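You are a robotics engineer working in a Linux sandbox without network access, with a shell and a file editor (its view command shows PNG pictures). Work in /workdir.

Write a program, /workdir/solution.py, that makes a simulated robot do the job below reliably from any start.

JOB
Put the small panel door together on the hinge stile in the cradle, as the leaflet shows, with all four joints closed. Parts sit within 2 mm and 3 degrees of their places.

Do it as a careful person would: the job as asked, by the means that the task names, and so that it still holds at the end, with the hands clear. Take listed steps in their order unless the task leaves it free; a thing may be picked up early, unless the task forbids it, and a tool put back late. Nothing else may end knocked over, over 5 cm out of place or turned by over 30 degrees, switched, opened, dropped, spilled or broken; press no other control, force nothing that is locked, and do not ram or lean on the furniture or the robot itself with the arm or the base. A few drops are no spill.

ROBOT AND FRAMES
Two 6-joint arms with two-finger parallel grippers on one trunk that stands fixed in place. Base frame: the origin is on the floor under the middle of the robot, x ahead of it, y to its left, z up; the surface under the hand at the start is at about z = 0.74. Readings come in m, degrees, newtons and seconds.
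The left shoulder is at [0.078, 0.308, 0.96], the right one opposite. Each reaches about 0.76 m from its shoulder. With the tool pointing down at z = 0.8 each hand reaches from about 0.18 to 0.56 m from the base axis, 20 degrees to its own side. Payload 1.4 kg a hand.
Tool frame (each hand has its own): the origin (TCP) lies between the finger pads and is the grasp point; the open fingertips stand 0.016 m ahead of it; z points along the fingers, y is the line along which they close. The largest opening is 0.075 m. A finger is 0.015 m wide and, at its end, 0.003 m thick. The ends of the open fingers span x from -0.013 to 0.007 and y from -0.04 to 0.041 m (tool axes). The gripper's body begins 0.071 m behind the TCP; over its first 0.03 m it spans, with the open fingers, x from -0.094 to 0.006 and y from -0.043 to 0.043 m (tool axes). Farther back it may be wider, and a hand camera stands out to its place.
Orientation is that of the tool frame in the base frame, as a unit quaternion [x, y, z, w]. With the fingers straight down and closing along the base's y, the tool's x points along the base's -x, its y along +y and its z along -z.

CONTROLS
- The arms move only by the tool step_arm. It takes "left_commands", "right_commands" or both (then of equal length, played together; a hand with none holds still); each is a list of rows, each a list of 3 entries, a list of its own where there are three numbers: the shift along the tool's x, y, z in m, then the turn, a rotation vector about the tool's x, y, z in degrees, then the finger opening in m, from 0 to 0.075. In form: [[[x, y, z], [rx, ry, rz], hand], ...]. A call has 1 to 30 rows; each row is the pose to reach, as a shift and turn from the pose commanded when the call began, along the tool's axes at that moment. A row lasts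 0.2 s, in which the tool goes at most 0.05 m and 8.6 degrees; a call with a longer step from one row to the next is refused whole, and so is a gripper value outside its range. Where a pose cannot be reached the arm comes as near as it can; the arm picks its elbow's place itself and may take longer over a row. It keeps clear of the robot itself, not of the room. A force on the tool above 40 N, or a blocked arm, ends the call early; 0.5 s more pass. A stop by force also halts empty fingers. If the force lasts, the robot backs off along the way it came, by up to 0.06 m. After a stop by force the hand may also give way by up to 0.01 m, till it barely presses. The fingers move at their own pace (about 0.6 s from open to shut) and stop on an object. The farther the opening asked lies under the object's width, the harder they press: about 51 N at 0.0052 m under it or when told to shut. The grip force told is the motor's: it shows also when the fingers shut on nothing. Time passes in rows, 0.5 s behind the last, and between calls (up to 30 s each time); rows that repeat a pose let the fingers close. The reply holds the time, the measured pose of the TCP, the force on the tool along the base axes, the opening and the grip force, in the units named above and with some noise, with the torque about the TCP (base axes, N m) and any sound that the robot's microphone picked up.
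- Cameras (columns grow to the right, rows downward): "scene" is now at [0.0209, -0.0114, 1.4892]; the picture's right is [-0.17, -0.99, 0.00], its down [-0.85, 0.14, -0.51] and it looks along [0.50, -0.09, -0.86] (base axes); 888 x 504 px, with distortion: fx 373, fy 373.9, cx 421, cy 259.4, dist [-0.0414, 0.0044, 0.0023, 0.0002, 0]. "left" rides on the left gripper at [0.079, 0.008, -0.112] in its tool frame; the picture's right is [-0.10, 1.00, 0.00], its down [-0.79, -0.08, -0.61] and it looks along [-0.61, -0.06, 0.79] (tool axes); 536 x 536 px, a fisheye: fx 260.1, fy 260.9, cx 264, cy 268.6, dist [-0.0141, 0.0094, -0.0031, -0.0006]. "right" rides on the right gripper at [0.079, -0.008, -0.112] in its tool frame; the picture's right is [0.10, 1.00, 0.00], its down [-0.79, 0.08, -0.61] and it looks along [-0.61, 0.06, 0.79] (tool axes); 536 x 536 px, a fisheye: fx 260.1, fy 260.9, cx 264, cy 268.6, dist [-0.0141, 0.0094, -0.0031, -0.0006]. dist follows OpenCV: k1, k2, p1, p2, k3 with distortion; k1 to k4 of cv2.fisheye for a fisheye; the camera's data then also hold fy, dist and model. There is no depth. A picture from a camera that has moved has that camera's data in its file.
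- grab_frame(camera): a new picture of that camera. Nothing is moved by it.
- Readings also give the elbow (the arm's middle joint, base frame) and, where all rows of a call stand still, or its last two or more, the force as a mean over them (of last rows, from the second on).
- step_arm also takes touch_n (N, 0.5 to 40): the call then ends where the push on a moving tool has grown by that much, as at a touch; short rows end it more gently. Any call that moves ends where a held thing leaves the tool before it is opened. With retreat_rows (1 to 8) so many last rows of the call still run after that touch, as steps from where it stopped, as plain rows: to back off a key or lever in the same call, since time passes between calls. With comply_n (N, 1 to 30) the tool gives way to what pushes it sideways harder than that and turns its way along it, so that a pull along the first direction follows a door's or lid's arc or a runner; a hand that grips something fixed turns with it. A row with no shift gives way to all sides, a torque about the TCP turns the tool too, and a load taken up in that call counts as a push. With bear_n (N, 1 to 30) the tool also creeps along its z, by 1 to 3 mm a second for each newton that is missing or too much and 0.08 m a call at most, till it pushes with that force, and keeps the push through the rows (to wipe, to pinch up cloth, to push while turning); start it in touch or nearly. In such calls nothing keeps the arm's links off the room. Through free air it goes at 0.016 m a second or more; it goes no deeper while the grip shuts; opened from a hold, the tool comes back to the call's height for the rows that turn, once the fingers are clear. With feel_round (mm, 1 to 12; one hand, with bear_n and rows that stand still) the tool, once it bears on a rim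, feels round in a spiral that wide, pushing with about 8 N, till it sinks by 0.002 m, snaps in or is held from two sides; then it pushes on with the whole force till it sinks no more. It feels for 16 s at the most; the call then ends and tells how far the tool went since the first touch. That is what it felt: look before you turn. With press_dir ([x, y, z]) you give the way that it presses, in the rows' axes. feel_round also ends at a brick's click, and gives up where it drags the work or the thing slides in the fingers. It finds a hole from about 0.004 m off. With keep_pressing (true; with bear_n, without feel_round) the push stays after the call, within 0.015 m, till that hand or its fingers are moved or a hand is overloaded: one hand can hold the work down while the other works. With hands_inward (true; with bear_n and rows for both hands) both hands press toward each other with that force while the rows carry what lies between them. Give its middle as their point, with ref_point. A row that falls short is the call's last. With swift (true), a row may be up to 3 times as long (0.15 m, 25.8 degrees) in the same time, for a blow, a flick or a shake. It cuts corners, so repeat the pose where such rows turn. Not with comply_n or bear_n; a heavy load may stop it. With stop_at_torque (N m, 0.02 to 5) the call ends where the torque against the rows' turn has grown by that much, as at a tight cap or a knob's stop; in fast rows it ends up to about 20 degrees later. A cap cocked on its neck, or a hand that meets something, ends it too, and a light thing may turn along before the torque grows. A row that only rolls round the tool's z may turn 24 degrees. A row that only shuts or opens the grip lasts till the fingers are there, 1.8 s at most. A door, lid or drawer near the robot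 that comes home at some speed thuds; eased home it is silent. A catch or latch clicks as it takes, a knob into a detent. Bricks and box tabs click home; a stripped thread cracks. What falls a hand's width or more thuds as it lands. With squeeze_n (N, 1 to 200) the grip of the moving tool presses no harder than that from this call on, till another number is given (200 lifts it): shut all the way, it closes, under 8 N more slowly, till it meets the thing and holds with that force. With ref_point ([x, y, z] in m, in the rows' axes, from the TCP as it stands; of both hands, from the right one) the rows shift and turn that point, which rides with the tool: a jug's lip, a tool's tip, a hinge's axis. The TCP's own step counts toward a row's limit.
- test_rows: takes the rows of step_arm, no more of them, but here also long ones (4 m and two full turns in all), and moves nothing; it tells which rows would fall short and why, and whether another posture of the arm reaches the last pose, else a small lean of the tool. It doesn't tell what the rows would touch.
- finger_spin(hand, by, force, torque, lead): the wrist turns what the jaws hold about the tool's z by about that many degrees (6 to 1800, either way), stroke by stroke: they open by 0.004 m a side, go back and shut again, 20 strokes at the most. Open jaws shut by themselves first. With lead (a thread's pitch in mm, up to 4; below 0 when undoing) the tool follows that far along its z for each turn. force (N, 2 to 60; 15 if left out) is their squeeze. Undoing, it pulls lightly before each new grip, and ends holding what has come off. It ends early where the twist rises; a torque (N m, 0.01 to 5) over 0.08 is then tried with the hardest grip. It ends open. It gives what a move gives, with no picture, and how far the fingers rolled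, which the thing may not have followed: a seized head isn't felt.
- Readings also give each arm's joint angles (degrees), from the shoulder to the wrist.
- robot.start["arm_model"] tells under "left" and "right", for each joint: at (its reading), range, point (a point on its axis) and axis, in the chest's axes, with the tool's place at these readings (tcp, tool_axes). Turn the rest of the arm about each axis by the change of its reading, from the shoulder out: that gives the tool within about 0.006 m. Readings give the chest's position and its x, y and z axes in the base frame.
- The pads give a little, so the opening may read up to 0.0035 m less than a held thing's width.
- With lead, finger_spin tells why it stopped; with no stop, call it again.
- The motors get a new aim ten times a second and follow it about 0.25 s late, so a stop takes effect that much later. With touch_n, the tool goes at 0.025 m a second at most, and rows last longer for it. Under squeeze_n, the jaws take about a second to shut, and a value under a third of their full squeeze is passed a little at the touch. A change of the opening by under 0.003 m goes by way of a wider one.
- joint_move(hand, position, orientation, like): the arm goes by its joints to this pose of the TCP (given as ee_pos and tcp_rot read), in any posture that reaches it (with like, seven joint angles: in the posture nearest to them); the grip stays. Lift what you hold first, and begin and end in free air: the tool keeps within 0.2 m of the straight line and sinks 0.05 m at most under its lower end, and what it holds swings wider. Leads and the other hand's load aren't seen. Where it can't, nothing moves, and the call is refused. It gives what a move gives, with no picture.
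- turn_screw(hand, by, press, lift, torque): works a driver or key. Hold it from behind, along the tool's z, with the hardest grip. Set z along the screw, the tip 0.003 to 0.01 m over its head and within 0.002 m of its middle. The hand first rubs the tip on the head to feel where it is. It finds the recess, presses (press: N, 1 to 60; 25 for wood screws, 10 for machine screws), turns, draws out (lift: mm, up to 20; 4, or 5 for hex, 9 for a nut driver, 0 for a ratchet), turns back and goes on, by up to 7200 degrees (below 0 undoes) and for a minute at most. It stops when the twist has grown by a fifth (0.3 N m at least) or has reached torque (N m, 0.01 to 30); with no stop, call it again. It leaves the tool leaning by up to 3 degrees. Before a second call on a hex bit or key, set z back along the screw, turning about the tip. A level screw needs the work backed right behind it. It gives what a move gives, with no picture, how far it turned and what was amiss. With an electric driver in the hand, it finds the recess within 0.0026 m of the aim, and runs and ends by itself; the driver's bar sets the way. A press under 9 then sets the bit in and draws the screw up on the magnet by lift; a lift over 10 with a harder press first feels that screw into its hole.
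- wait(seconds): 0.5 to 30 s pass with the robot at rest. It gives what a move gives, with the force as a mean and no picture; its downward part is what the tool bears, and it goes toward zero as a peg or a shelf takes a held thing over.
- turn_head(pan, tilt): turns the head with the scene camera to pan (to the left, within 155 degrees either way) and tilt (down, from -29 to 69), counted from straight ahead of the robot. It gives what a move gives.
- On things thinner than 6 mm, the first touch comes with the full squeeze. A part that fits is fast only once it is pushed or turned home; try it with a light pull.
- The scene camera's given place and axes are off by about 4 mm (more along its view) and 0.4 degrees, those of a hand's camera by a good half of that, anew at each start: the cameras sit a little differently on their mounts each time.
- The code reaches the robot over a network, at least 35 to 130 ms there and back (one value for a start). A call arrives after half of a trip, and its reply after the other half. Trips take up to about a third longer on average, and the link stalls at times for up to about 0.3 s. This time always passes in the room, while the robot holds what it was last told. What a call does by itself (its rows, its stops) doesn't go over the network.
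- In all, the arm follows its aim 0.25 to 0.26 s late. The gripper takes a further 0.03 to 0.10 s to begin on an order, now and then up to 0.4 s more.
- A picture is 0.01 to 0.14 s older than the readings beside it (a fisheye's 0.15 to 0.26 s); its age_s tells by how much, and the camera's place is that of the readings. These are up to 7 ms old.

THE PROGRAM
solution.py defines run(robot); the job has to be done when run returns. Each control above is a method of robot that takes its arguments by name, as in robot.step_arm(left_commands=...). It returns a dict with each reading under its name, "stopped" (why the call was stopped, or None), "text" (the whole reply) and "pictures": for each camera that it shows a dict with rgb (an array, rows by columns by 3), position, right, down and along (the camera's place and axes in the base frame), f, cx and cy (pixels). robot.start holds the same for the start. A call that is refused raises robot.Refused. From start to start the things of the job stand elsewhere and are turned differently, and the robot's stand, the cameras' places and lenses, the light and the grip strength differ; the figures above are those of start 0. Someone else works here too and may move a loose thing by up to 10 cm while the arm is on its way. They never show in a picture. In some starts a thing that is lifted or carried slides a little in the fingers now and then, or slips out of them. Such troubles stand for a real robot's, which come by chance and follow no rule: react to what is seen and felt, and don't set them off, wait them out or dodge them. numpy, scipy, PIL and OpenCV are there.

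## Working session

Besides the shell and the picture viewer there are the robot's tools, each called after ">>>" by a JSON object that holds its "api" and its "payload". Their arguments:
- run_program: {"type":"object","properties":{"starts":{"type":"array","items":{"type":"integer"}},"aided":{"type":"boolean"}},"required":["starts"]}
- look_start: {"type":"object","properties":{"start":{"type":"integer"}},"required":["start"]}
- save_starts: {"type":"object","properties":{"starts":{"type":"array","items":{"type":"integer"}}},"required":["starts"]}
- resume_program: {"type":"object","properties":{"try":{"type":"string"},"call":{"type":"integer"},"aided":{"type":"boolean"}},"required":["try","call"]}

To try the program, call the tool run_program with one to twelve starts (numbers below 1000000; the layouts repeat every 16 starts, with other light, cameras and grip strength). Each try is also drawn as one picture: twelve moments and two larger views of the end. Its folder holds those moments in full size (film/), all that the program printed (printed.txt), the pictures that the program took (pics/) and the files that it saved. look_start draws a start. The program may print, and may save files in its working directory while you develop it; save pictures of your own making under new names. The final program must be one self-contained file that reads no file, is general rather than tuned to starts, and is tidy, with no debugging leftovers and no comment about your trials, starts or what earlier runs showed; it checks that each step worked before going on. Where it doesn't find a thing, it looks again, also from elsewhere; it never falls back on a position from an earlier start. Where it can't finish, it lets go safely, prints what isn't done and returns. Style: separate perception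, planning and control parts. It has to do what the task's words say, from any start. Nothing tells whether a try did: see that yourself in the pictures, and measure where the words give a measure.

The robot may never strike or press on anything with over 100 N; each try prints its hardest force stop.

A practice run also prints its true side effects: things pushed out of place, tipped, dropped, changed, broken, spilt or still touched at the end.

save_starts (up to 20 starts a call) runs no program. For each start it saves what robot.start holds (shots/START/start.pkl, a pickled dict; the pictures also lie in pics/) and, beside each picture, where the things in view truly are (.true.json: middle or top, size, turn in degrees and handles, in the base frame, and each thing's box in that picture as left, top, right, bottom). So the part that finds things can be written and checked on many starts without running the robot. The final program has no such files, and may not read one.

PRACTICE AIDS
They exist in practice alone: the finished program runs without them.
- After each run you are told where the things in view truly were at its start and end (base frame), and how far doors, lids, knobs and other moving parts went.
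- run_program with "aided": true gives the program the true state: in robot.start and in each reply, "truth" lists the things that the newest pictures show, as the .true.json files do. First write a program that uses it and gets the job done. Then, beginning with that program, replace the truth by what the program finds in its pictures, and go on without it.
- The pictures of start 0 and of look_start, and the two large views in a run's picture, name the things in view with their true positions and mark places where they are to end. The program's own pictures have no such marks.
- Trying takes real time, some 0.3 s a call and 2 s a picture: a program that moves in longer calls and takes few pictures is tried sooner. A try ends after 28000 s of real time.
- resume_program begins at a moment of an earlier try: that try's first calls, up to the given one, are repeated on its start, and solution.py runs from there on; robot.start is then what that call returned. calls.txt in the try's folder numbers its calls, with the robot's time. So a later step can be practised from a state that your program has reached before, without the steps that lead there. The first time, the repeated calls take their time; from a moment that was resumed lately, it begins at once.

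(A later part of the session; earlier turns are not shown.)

View /tmp/m0.png

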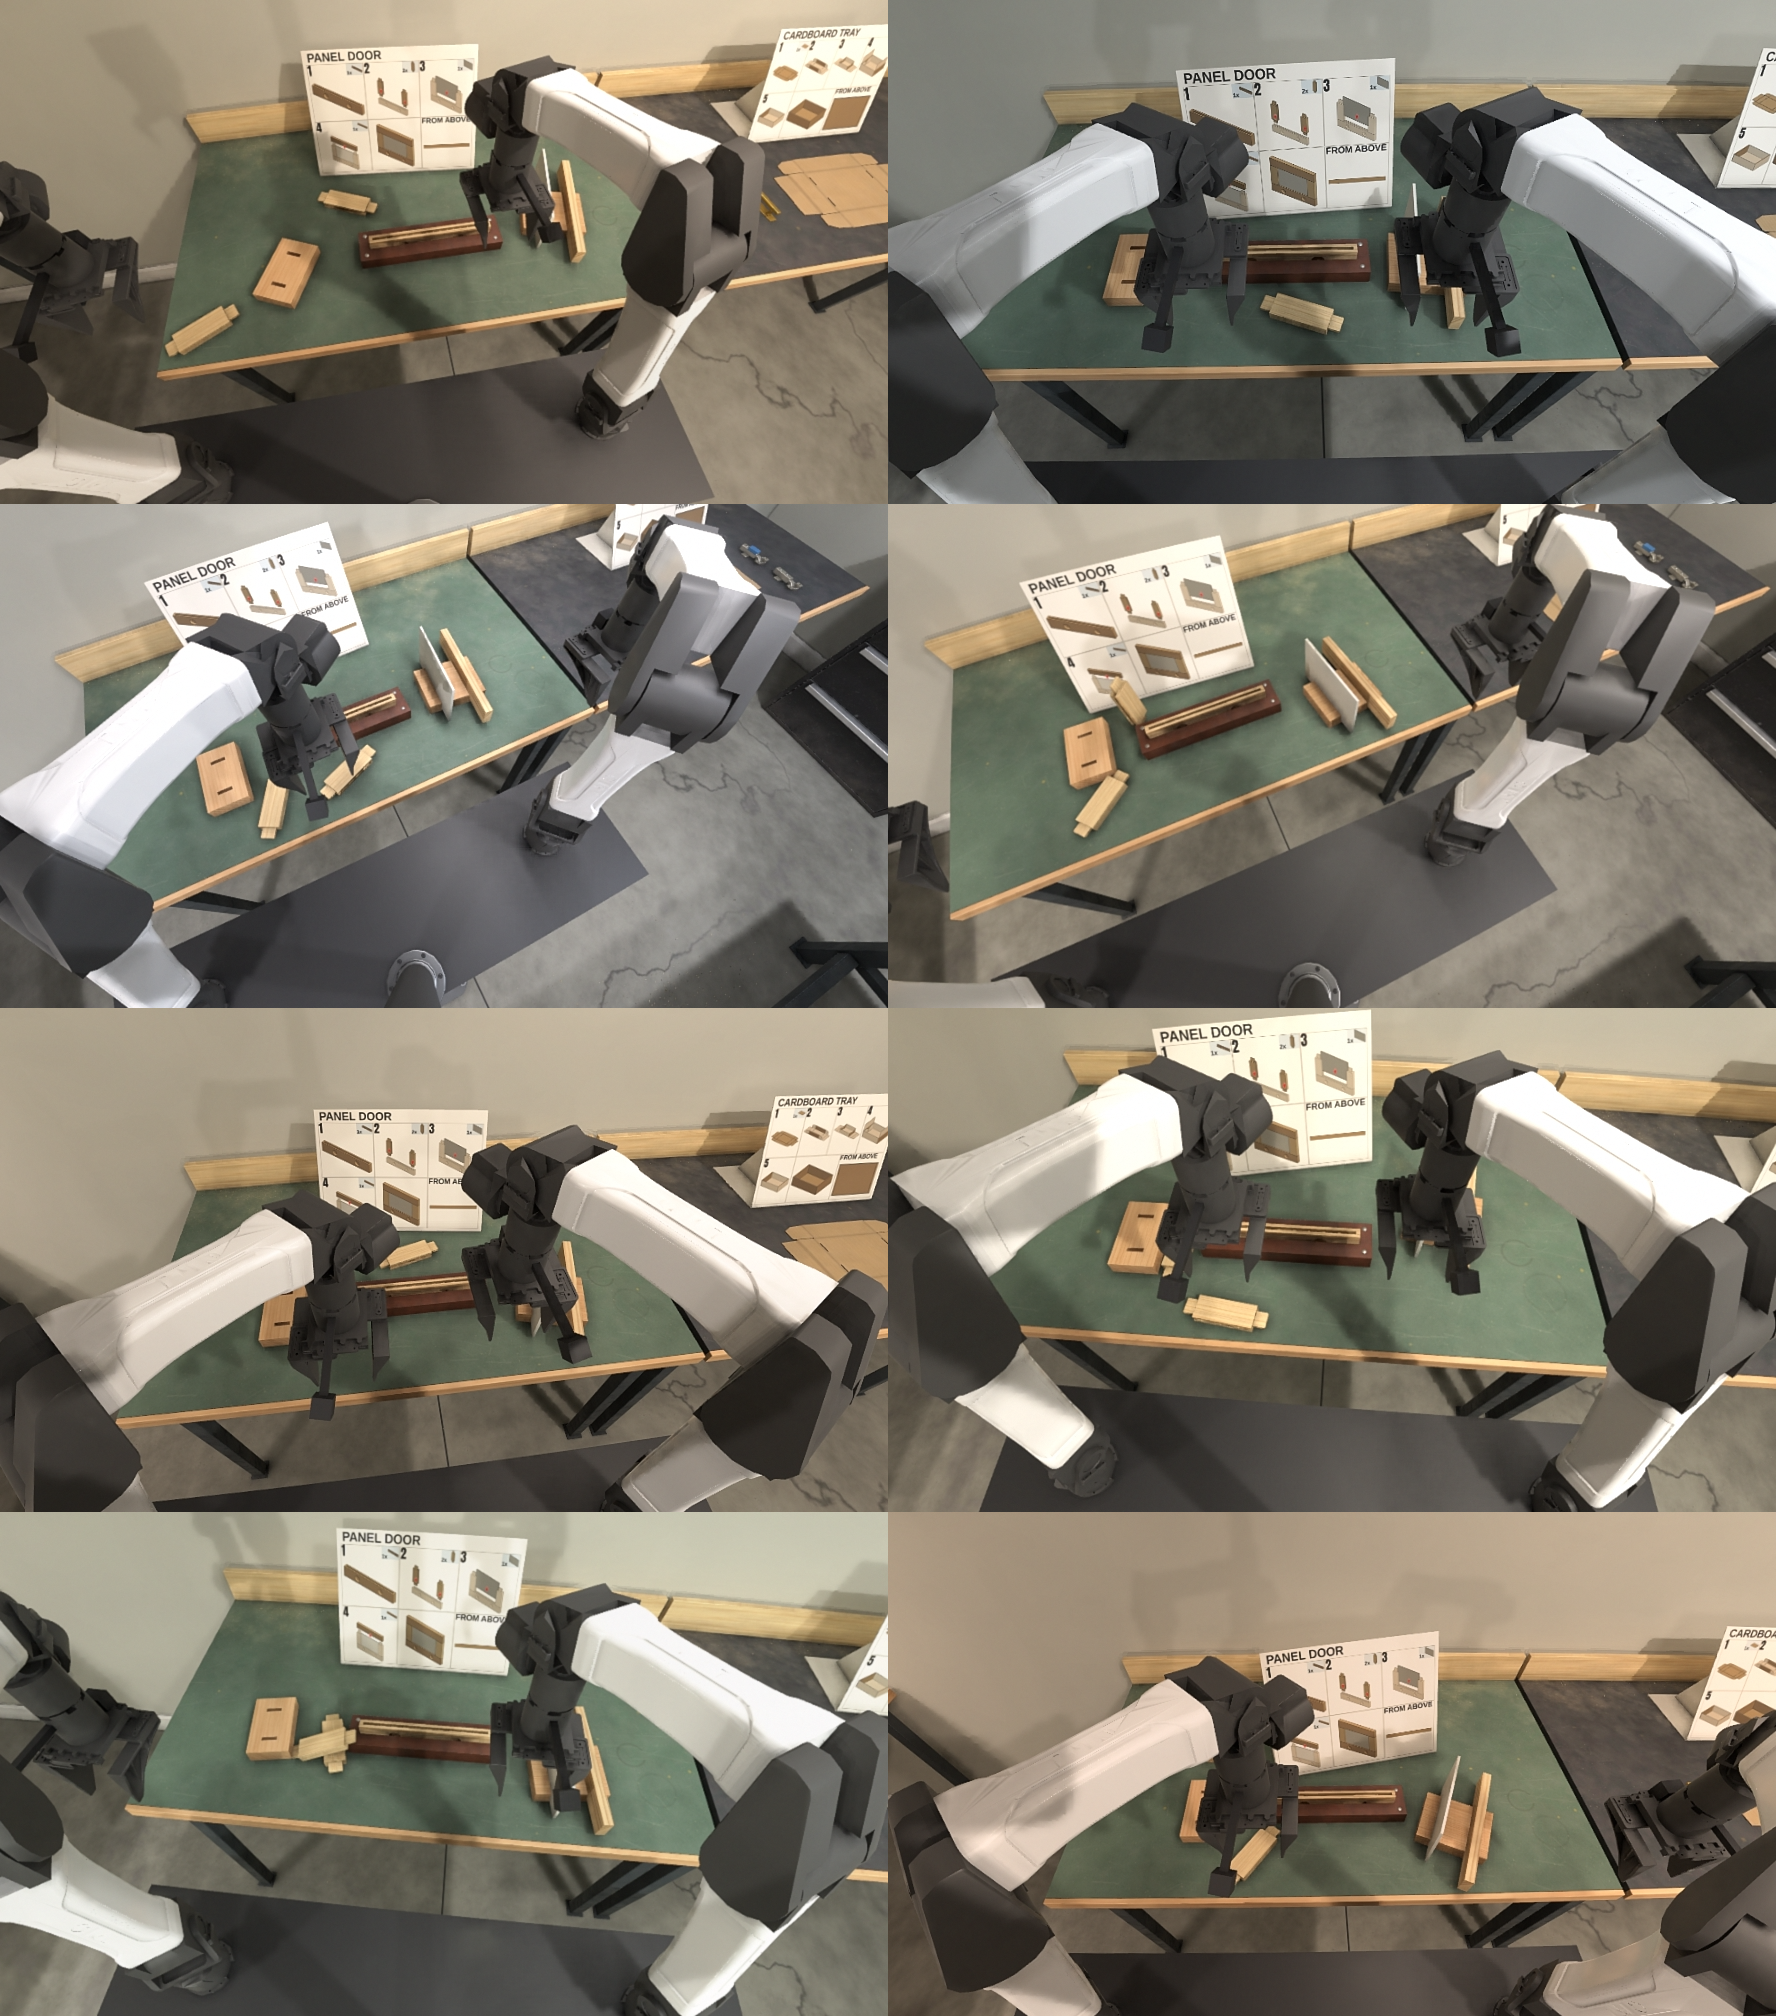

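View /tmp/m1.png

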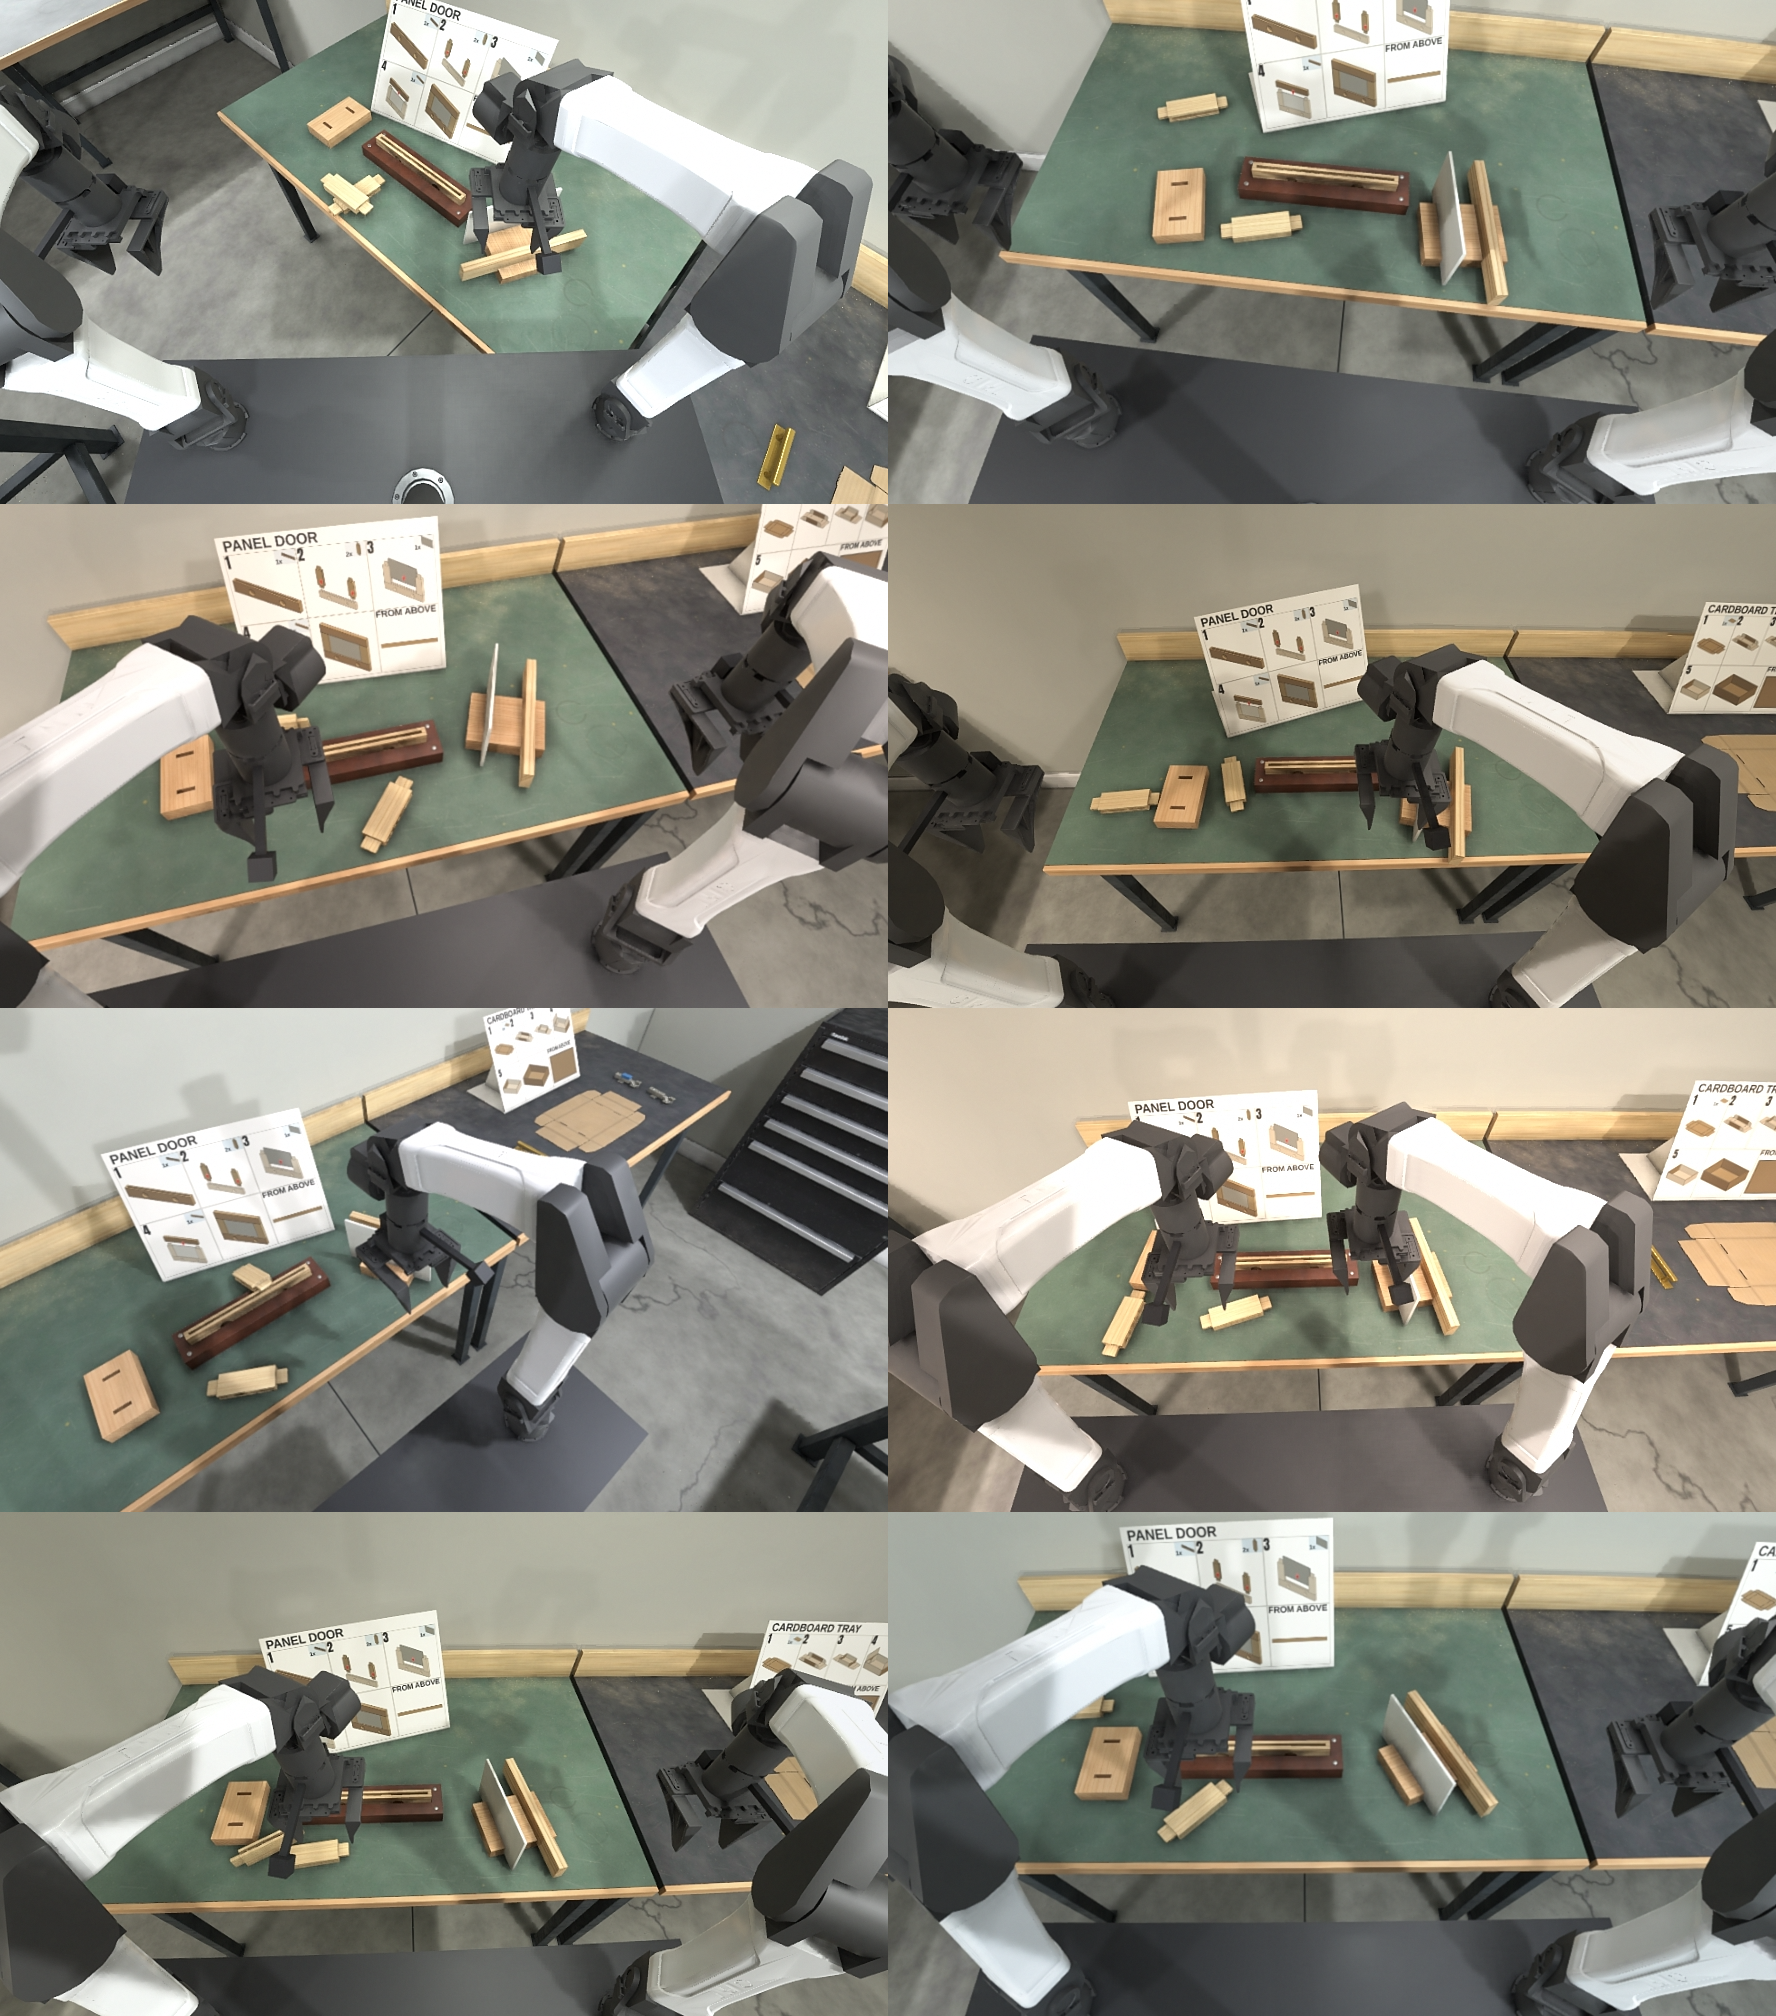

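```bash
cd /workdir; python3 -c "
import json,pickle
for i in range(16):
    T={}
    for c in ['scene','left','right']:
        for t in json.load(open(f'shots/{i}/pics/000_{c}.true.json'))['things']:
            T[(t['name'],tuple(t['centre']))]=t
    s=pickle.load(open(f'shots/{i}/start.pkl','rb'))
    print('---',i,s['left_ee_pos'],s['right_ee_pos'],s['head pan, tilt'], s['chest position'])
    for k in sorted(T):
        t=T[k]; print('  ',t['name'][:11].ljust(11),t['centre'],t['yaw'],t['tilt'],t['foot_top_z'], t['size'] if i==0 or 'rail' in t['name'] and t['size'][2]!=.154 and 'rest' not in t['name'] else '', [ (k,v) for k,v in t.items() if k not in ('name','centre','yaw','tilt','foot_top_z','size','box')] or '')
"
```

```text
--- 0 [0.2933, 0.4169, 0.9804] [0.3394, -0.201, 0.9837] [-9.6, 59.4] [-0.0002, -0.0, 0.96]
   door rail   [0.364, 0.401, 0.749] 28.0 90 [0.74, 0.759] [0.045, 0.019, 0.154] 
   door rail   [0.655, 0.076, 0.749] 155.0 90 [0.74, 0.759] [0.045, 0.019, 0.154] 
   hinge stile [0.5, -0.11, 0.774] -90.0 0 [0.752, 0.797] [0.28, 0.019, 0.045] 
   panel rest  [0.533, -0.423, 0.755] -14.0 0 [0.74, 0.77] [0.12, 0.15, 0.03] 
   plain stile [0.523, -0.462, 0.78] -14.0 180 [0.758, 0.803] [0.28, 0.019, 0.045] 
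   plywood pan [0.542, -0.384, 0.81] -14.0 0 [0.748, 0.872] [0.204, 0.006, 0.124] 
   rail rest   [0.471, 0.221, 0.755] -114.0 0 [0.74, 0.77] [0.09, 0.15, 0.03] 
--- 1 [0.3069, 0.1313, 0.9838] [0.2869, -0.1687, 1.0103] [-0.6, 54.6] [0.0001, -0.0001, 0.9599]
   door rail   [0.438, 0.007, 0.749] -20.0 90 [0.74, 0.759]  
   door rail   [0.545, 0.22, 0.782] -16.0 64 [0.731, 0.833]  
   hinge stile [0.55, 0.039, 0.774] -90.0 0 [0.752, 0.797]  
   panel rest  [0.54, -0.238, 0.755] -6.0 0 [0.74, 0.77]  
   plain stile [0.535, -0.278, 0.78] -6.0 180 [0.758, 0.803]  
   plywood pan [0.544, -0.199, 0.81] -6.0 0 [0.748, 0.872]  
   rail rest   [0.54, 0.33, 0.755] -90.0 0 [0.74, 0.77]  
--- 2 [0.2736, 0.009, 0.9845] [0.21, -0.5135, 0.9829] [-25.8, 63.6] [0.0001, -0.0001, 0.9601]
   door rail   [0.383, 0.143, 0.749] 64.0 90 [0.74, 0.759]  
   door rail   [0.385, -0.033, 0.749] -155.0 90 [0.74, 0.759]  
   hinge stile [0.5, -0.06, 0.774] -90.0 0 [0.752, 0.797]  
   panel rest  [0.504, -0.352, 0.755] -5.0 0 [0.74, 0.77]  
   plain stile [0.5, -0.392, 0.78] -5.0 180 [0.758, 0.803]  
   plywood pan [0.507, -0.312, 0.81] -5.0 0 [0.748, 0.872]  
   rail rest   [0.49, 0.23, 0.755] -90.0 0 [0.74, 0.77]  
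--- 3 [0.279, 0.4446, 0.9815] [0.2478, -0.4855, 0.9822] [-24.3, 63.2] [-0.0001, -0.0001, 0.9599]
   door rail   [0.444, 0.265, 0.749] 42.0 90 [0.74, 0.759]  
   door rail   [0.618, 0.142, 0.817] 143.0 0 [0.74, 0.894]  
   panel rest  [0.488, -0.326, 0.755] 7.0 0 [0.74, 0.77]  
   plain stile [0.493, -0.366, 0.78] 7.0 180 [0.758, 0.803]  
   plywood pan [0.482, -0.287, 0.81] 7.0 0 [0.748, 0.872]  
   rail rest   [0.577, 0.269, 0.755] -91.0 0 [0.74, 0.77]  
--- 4 [0.2671, 0.0605, 0.9839] [0.2825, -0.1757, 1.0334] [-7.2, 50.7] [0.0, 0.0, 0.96]
   door rail   [0.556, 0.144, 0.749] -101.0 90 [0.74, 0.759]  
   door rail   [0.68, -0.057, 0.749] -164.0 90 [0.74, 0.759]  
   hinge stile [0.55, -0.06, 0.774] -90.0 0 [0.752, 0.797]  
   panel rest  [0.506, -0.364, 0.755] -14.0 0 [0.74, 0.77]  
   plain stile [0.496, -0.403, 0.78] -14.0 180 [0.758, 0.803]  
   plywood pan [0.516, -0.326, 0.81] -14.0 0 [0.748, 0.872]  
   rail rest   [0.54, 0.23, 0.755] -90.0 0 [0.74, 0.77]  
--- 5 [0.2981, 0.1517, 0.9836] [0.3164, -0.1095, 0.9838] [4.4, 59.8] [-0.0, 0.0001, 0.9599]
   door rail   [0.34, 0.187, 0.749] 172.0 90 [0.74, 0.759]  
   door rail   [0.48, 0.299, 0.749] 85.0 90 [0.74, 0.759]  
   hinge stile [0.5, 0.09, 0.774] -90.0 0 [0.752, 0.797]  
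   panel rest  [0.578, -0.22, 0.755] -10.0 0 [0.74, 0.77]  
   plain stile [0.571, -0.259, 0.78] -10.0 180 [0.758, 0.803]  
   plywood pan [0.584, -0.18, 0.81] -10.0 0 [0.748, 0.872]  
   rail rest   [0.49, 0.38, 0.755] -90.0 0 [0.74, 0.77]  
--- 6 [0.2579, 0.468, 0.9826] [0.3137, -0.1164, 0.9842] [5.6, 58.4] [0.0001, -0.0001, 0.9599]
   door rail   [0.507, 0.254, 0.77] 9.0 70 [0.733, 0.806]  
   door rail   [0.528, 0.238, 0.749] -75.0 90 [0.74, 0.759]  
   hinge stile [0.55, 0.039, 0.774] -90.0 0 [0.752, 0.797]  
   panel rest  [0.495, -0.262, 0.755] 5.0 0 [0.74, 0.77]  
   plain stile [0.498, -0.302, 0.78] 5.0 180 [0.758, 0.803]  
   plywood pan [0.492, -0.222, 0.81] 5.0 0 [0.748, 0.872]  
   rail rest   [0.55, 0.38, 0.755] -81.0 0 [0.74, 0.77]  
--- 7 [0.2629, 0.0769, 1.0197] [0.235, -0.4968, 0.9819] [-0.9, 52.3] [0.0, 0.0, 0.96]
   door rail   [0.382, 0.115, 0.749] 53.0 90 [0.74, 0.759]  
   door rail   [0.661, 0.22, 0.749] 169.0 90 [0.74, 0.759]  
   hinge stile [0.5, -0.06, 0.774] -90.0 0 [0.752, 0.797]  
   panel rest  [0.437, -0.33, 0.755] -24.0 0 [0.74, 0.77]  
   plain stile [0.421, -0.367, 0.78] -24.0 180 [0.758, 0.803]  
   plywood pan [0.453, -0.293, 0.81] -24.0 0 [0.748, 0.872]  
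   rail rest   [0.49, 0.23, 0.755] -90.0 0 [0.74, 0.77]  
--- 8 [0.275, 0.4474, 0.9819] [0.2987, -0.1445, 0.983] [-1.2, 62.6] [0.0, 0.0, 0.96]
   door rail   [0.57, 0.166, 0.768] -43.0 90 [0.759, 0.778]  
   door rail   [0.581, 0.143, 0.749] -140.0 90 [0.74, 0.759]  
   hinge stile [0.629, -0.007, 0.774] -135.0 0 [0.752, 0.797]  
   panel rest  [0.427, -0.213, 0.755] -74.0 0 [0.74, 0.77]  
   plain stile [0.388, -0.224, 0.78] -74.0 180 [0.758, 0.803]  
   plywood pan [0.465, -0.202, 0.81] -74.0 0 [0.748, 0.872]  
--- 9 [0.2506, 0.4773, 0.9819] [0.2721, -0.4467, 0.9791] [6.8, 63.4] [-0.0001, 0.0, 0.96]
   door rail   [0.445, 0.149, 0.749] 15.0 90 [0.74, 0.759]  
   door rail   [0.732, 0.352, 0.749] -160.0 90 [0.74, 0.759]  
   panel rest  [0.47, -0.226, 0.755] 5.0 0 [0.74, 0.77]  
   plain stile [0.473, -0.266, 0.78] 5.0 180 [0.758, 0.803]  
   plywood pan [0.466, -0.186, 0.81] 5.0 0 [0.748, 0.872]  
   rail rest   [0.473, 0.313, 0.755] -78.0 0 [0.74, 0.77]  
--- 10 [0.2623, 0.0786, 0.9841] [0.2309, -0.4988, 0.9821] [-14.0, 58.0] [-0.0001, 0.0002, 0.96]
   door rail   [0.373, -0.05, 0.749] -128.0 90 [0.74, 0.759]  
   door rail   [0.604, 0.14, 0.762] 67.0 90 [0.74, 0.785]  
   hinge stile [0.5, -0.01, 0.774] -90.0 0 [0.752, 0.797]  
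   panel rest  [0.507, -0.318, 0.755] -22.0 0 [0.74, 0.77]  
   plain stile [0.492, -0.355, 0.78] -22.0 180 [0.758, 0.803]  
   plywood pan [0.522, -0.281, 0.81] -22.0 0 [0.748, 0.872]  
   rail rest   [0.534, 0.3, 0.755] -87.0 0 [0.74, 0.77]  
--- 11 [0.2734, 0.4459, 0.9805] [0.2994, -0.1445, 0.9834] [-1.3, 52.9] [-0.0001, -0.0001, 0.9602]
   door rail   [0.489, 0.401, 0.749] -175.0 90 [0.74, 0.759]  
   door rail   [0.534, 0.157, 0.749] -78.0 90 [0.74, 0.759]  
   hinge stile [0.55, -0.06, 0.774] -90.0 0 [0.752, 0.797]  
   panel rest  [0.463, -0.305, 0.755] -15.0 0 [0.74, 0.77]  
   plain stile [0.452, -0.344, 0.78] -15.0 180 [0.758, 0.803]  
   plywood pan [0.473, -0.267, 0.81] -15.0 0 [0.748, 0.872]  
   rail rest   [0.498, 0.268, 0.755] -93.0 0 [0.74, 0.77]  
--- 12 [0.3008, 0.3915, 0.9815] [0.2802, -0.2775, 0.9832] [-39.1, 52.4] [-0.0001, 0.0001, 0.96]
   door rail   [0.46, 0.025, 0.749] 152.0 90 [0.74, 0.759]  
   door rail   [0.67, -0.09, 0.774] 99.0 67 [0.733, 0.814]  
   hinge stile [0.6, -0.06, 0.774] -90.0 0 [0.752, 0.797]  
   panel rest  [0.529, -0.395, 0.755] 28.0 0 [0.74, 0.77]  
   plain stile [0.548, -0.43, 0.78] 28.0 180 [0.758, 0.803]  
   plywood pan [0.51, -0.359, 0.81] 28.0 0 [0.748, 0.872]  
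   rail rest   [0.59, 0.23, 0.755] -90.0 0 [0.74, 0.77]  
--- 13 [0.2974, 0.1522, 0.9839] [0.3184, -0.1035, 0.984] [-1.5, 56.7] [0.0001, -0.0001, 0.9601]
   door rail   [0.382, 0.387, 0.749] -103.0 90 [0.74, 0.759]  
   door rail   [0.397, 0.146, 0.749] 18.0 90 [0.74, 0.759]  
   hinge stile [0.5, 0.04, 0.774] -90.0 0 [0.752, 0.797]  
   panel rest  [0.461, -0.243, 0.755] 7.0 0 [0.74, 0.77]  
   plain stile [0.466, -0.283, 0.78] 7.0 180 [0.758, 0.803]  
   plywood pan [0.456, -0.203, 0.81] 7.0 0 [0.748, 0.872]  
   rail rest   [0.536, 0.333, 0.755] -99.0 0 [0.74, 0.77]  
--- 14 [0.3042, 0.1354, 0.9849] [0.2714, -0.4525, 0.9821] [-1.7, 52.9] [0.0002, 0.0001, 0.96]
   door rail   [0.384, 0.207, 0.749] 8.0 90 [0.74, 0.759]  
   door rail   [0.4, 0.299, 0.762] 29.0 90 [0.74, 0.785]  
   hinge stile [0.5, 0.09, 0.774] -90.0 0 [0.752, 0.797]  
   panel rest  [0.442, -0.229, 0.755] 12.0 0 [0.74, 0.77]  
   plain stile [0.45, -0.268, 0.78] 12.0 180 [0.758, 0.803]  
   plywood pan [0.434, -0.19, 0.81] 12.0 0 [0.748, 0.872]  
   rail rest   [0.49, 0.38, 0.755] -90.0 0 [0.74, 0.77]  
--- 15 [0.3115, 0.1224, 0.9842] [0.2742, -0.4512, 0.9817] [-0.9, 58.8] [0.0001, -0.0001, 0.96]
   door rail   [0.388, 0.198, 0.749] 44.0 90 [0.74, 0.759]  
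   door rail   [0.633, 0.485, 0.749] 3.0 90 [0.74, 0.759]  
   hinge stile [0.5, 0.09, 0.774] -90.0 0 [0.752, 0.797]  
   panel rest  [0.482, -0.239, 0.755] 23.0 0 [0.74, 0.77]  
   plain stile [0.498, -0.276, 0.78] 23.0 180 [0.758, 0.803]  
   plywood pan [0.466, -0.203, 0.81] 23.0 0 [0.748, 0.872]  
   rail rest   [0.49, 0.38, 0.755] -90.0 0 [0.74, 0.77]  
```

>>> {"api": "look_start", "payload": {"start": 3}}

```text
time: 0.0
left_ee_pos: [0.279, 0.4446, 0.9815]
left_tcp_rot: [0.0, 1.0, 0.006, -0.003]
left_ft_force: [-0.2, -0.2, -0.6]
left_moment: [-0.04, -0.02, 0.0]
left_grip_width: 0.0749
left_grip_force: 0.1
left_joint angles: [-28.4, 5.9, 0.0, 98.1, 76.0, 90.7, -28.4]
left_elbow: [0.1016, 0.3212, 1.2227]
right_ee_pos: [0.2478, -0.4855, 0.9822]
right_tcp_rot: [0.002, 1.0, -0.003, 0.001]
right_ft_force: [-0.9, 0.5, -0.2]
right_moment: [0.0, -0.01, -0.01]
right_grip_width: 0.0749
right_grip_force: 0.1
right_joint angles: [-38.5, 5.1, 0.0, 98.7, 75.8, 90.2, -38.4]
right_elbow: [0.0947, -0.3267, 1.2253]
chest position: [-0.0001, -0.0001, 0.9599]
chest axes: [[1.0, -0.0004, 0.0], [0.0004, 1.0, 0.0], [0.0, 0.0, 1.0]]
head pan, tilt: [-24.3, 63.2]
pictures: runs/002_start3/pics/000_scene.png, runs/002_start3/pics/000_right.png, runs/002_start3/pics/000_left.png
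```

```bash
cd /workdir; python3 -c "
import json,pickle,numpy as np
for i in range(16):
    s=pickle.load(open(f'shots/{i}/start.pkl','rb'))
    p=s['pictures']
    print(i,[ (c,p[c]['rgb'].shape[:2],p[c]['f'],p[c]['cx'],p[c]['cy']) for c in ('scene','left')],p['scene']['position'], p['left']['dist'], p['right']['f'])
"; ls /workdir /workdir/pics
```

```text
0 [('scene', (504, 888), 373.0, 421.0, 259.4), ('left', (536, 536), 260.1, 264.0, 268.6)] [ 0.0209 -0.0114  1.4892] [-0.0141  0.0094 -0.0031 -0.0006] 260.1
1 [('scene', (504, 888), 459.5, 421.0, 259.4), ('left', (536, 536), 260.1, 264.0, 268.6)] [ 2.720e-02 -7.000e-04  1.495e+00] [-0.0141  0.0094 -0.0031 -0.0006] 260.1
2 [('scene', (504, 888), 353.0, 421.0, 259.4), ('left', (536, 536), 260.1, 264.0, 268.6)] [ 0.0106 -0.0274  1.4844] [-0.0141  0.0094 -0.0031 -0.0006] 260.1
3 [('scene', (504, 888), 367.5, 421.0, 259.4), ('left', (536, 536), 260.1, 264.0, 268.6)] [ 0.0119 -0.0261  1.4849] [-0.0141  0.0094 -0.0031 -0.0006] 260.1
4 [('scene', (504, 888), 399.6, 421.0, 259.4), ('left', (536, 536), 260.1, 264.0, 268.6)] [ 0.0305 -0.0096  1.5002] [-0.0141  0.0094 -0.0031 -0.0006] 260.1
5 [('scene', (504, 888), 444.0, 421.0, 259.4), ('left', (536, 536), 260.1, 264.0, 268.6)] [0.0212 0.0052 1.4887] [-0.0141  0.0094 -0.0031 -0.0006] 260.1
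6 [('scene', (504, 888), 404.2, 421.0, 259.4), ('left', (536, 536), 260.1, 264.0, 268.6)] [0.0229 0.0067 1.4905] [-0.0141  0.0094 -0.0031 -0.0006] 260.1
7 [('scene', (504, 888), 376.6, 421.0, 259.4), ('left', (536, 536), 260.1, 264.0, 268.6)] [ 2.9600e-02 -1.2000e-03  1.4982e+00] [-0.0141  0.0094 -0.0031 -0.0006] 260.1
8 [('scene', (504, 888), 375.9, 421.0, 259.4), ('left', (536, 536), 260.1, 264.0, 268.6)] [ 1.8200e-02 -1.4000e-03  1.4855e+00] [-0.0141  0.0094 -0.0031 -0.0006] 260.1
9 [('scene', (504, 888), 452.1, 421.0, 259.4), ('left', (536, 536), 260.1, 264.0, 268.6)] [0.0168 0.0074 1.4846] [-0.0141  0.0094 -0.0031 -0.0006] 260.1
10 [('scene', (504, 888), 458.7, 421.0, 259.4), ('left', (536, 536), 260.1, 264.0, 268.6)] [ 0.0215 -0.0169  1.4909] [-0.0141  0.0094 -0.0031 -0.0006] 260.1
11 [('scene', (504, 888), 379.3, 421.0, 259.4), ('left', (536, 536), 260.1, 264.0, 268.6)] [ 0.029  -0.0017  1.4973] [-0.0141  0.0094 -0.0031 -0.0006] 260.1
12 [('scene', (504, 888), 404.4, 421.0, 259.4), ('left', (536, 536), 260.1, 264.0, 268.6)] [ 0.0127 -0.0477  1.498 ] [-0.0141  0.0094 -0.0031 -0.0006] 260.1
13 [('scene', (504, 888), 380.7, 421.0, 259.4), ('left', (536, 536), 260.1, 264.0, 268.6)] [ 0.025  -0.0019  1.4925] [-0.0141  0.0094 -0.0031 -0.0006] 260.1
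14 [('scene', (504, 888), 378.9, 421.0, 259.4), ('left', (536, 536), 260.1, 264.0, 268.6)] [ 0.029  -0.0022  1.4972] [-0.0141  0.0094 -0.0031 -0.0006] 260.1
15 [('scene', (504, 888), 443.6, 421.0, 259.4), ('left', (536, 536), 260.1, 264.0, 268.6)] [ 2.27e-02 -1.10e-03  1.49e+00] [-0.0141  0.0094 -0.0031 -0.0006] 260.1
/workdir:
pics
runs
shots
start0

/workdir/pics:
```

```bash
cd /workdir; python3 -c "
from PIL import Image
im=Image.open('runs/002_start3/pics/000_scene.png').crop((100,100,560,360)).resize((1380,780),Image.LANCZOS); im.save('/tmp/a.png')"
```

```text
(no output)
```

View /tmp/a.png

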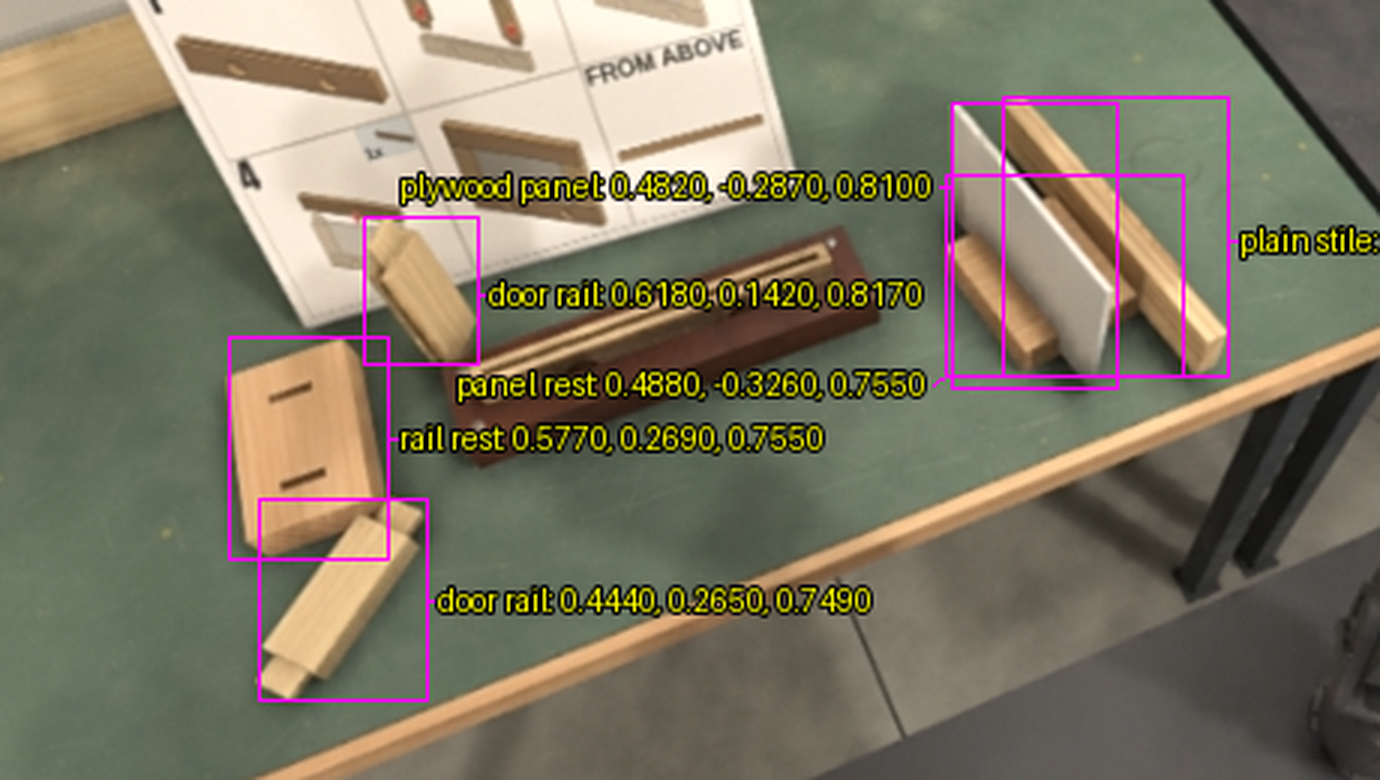

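```bash
mkdir -p /workdir/dev && cd /workdir/dev && cat > kin0.py <<'E'
import pickle,numpy as np
from scipy.spatial.transform import Rotation as Ro
np.set_printoptions(precision=4,suppress=True,linewidth=150)
for st in (0,3,12):
  s=pickle.load(open(f'../shots/{st}/start.pkl','rb'))
  for side in ('left','right'):
    m=s['arm_model'][side]
    at=np.radians(m['at']);P=np.array(m['point']);A=np.array(m['axis'])
    # bring to zero
    tcp=np.array(m['tcp']);R=np.array(m['tool_axes']).T
    tgt=np.radians([0,0,0,90,0,90,0])
    for i in range(7):
        if i==2: continue
        Q=Ro.from_rotvec(A[i]/np.linalg.norm(A[i])*(tgt[i]-at[i])).as_matrix()
        for j in range(i+1,7):
            P[j]=P[i]+Q@(P[j]-P[i]);A[j]=Q@A[j]
        tcp=P[i]+Q@(tcp-P[i]);R=Q@R
    print(st,side);print(np.c_[P,A]);print(tcp,R.round(3).tolist())
E
python3 kin0.py
```

```text
0 left
[[ 0.06    0.3    -0.0409  0.      0.     -1.    ]
 [ 0.08    0.2999  0.      0.      1.0001  0.    ]
 [ 0.08    0.2999  0.      0.      0.      0.    ]
 [ 0.08    0.2999  0.264   0.      1.0001  0.    ]
 [ 0.325   0.3     0.324   0.      1.0001  0.    ]
 [ 0.3989  0.2999  0.3635 -0.0001  0.      1.    ]
 [ 0.4343  0.3     0.324  -1.      0.0001 -0.0001]]
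[0.5652 0.3    0.28  ] [[0.0, 0.0, 1.0], [-0.0, 1.0, -0.0], [-1.0, -0.0, 0.0]]
0 right
[[ 0.06   -0.3    -0.0409  0.      0.      1.    ]
 [ 0.08   -0.3     0.      0.0001  1.      0.    ]
 [ 0.08   -0.3     0.      0.      0.      0.    ]
 [ 0.0801 -0.3     0.264   0.0001  1.      0.    ]
 [ 0.325  -0.3     0.324   0.0001  1.      0.    ]
 [ 0.399  -0.3     0.3635 -0.0001  0.     -1.    ]
 [ 0.4343 -0.3     0.324   1.     -0.     -0.0001]]
[ 0.5653 -0.3     0.28  ] [[-0.0, 0.0, 1.0], [0.0, 1.0, -0.0], [-1.0, 0.0, -0.0]]
3 left
[[ 0.06    0.3    -0.0409  0.      0.     -1.    ]
 [ 0.08    0.3     0.     -0.      1.      0.    ]
 [ 0.08    0.3     0.      0.      0.      0.    ]
 [ 0.08    0.3     0.264  -0.      1.      0.    ]
 [ 0.325   0.3     0.324  -0.      1.      0.    ]
 [ 0.399   0.2999  0.3635 -0.     -0.      1.    ]
 [ 0.4343  0.3     0.324  -1.      0.      0.    ]]
[0.5654 0.3    0.28  ] [[-0.0, 0.0, 1.0], [-0.0, 1.0, -0.0], [-1.0, -0.0, -0.0]]
3 right
[[ 0.06   -0.3    -0.0409  0.      0.      1.    ]
 [ 0.08   -0.2999  0.     -0.      1.      0.    ]
 [ 0.08   -0.2999  0.      0.      0.      0.    ]
 [ 0.08   -0.3     0.264  -0.      1.      0.    ]
 [ 0.325  -0.3     0.3241 -0.      1.      0.    ]
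 [ 0.399  -0.3     0.3636  0.0001  0.     -1.    ]
 [ 0.4343 -0.2999  0.3241  1.      0.0001  0.0001]]
[ 0.5653 -0.2999  0.28  ] [[0.0, -0.0, 1.0], [-0.0, 1.0, 0.0], [-1.0, 0.0, 0.0]]
12 left
[[ 0.06    0.3    -0.0409  0.      0.     -1.    ]
 [ 0.08    0.3    -0.     -0.      1.      0.    ]
 [ 0.08    0.3    -0.      0.      0.      0.    ]
 [ 0.08    0.3     0.264  -0.      1.      0.    ]
 [ 0.325   0.2999  0.324  -0.      1.      0.    ]
 [ 0.3989  0.3001  0.3635 -0.0001 -0.      1.    ]
 [ 0.4343  0.3001  0.324  -1.     -0.0001 -0.0001]]
[0.5653 0.3    0.2801] [[0.0, -0.0, 1.0], [0.0, 1.0, 0.0], [-1.0, 0.0, 0.0]]
12 right
[[ 0.06   -0.3    -0.0409  0.      0.      1.    ]
 [ 0.08   -0.3     0.      0.      1.      0.    ]
 [ 0.08   -0.3     0.      0.      0.      0.    ]
 [ 0.08   -0.2999  0.264   0.      1.     -0.    ]
 [ 0.325  -0.3     0.324   0.      1.      0.    ]
 [ 0.3989 -0.3     0.3636  0.0001 -0.     -1.    ]
 [ 0.4343 -0.3     0.324   1.     -0.0001  0.0001]]
[ 0.5652 -0.3     0.2801] [[0.0, 0.0, 1.0], [0.0, 1.0, -0.0], [-1.0, 0.0, 0.0]]
```

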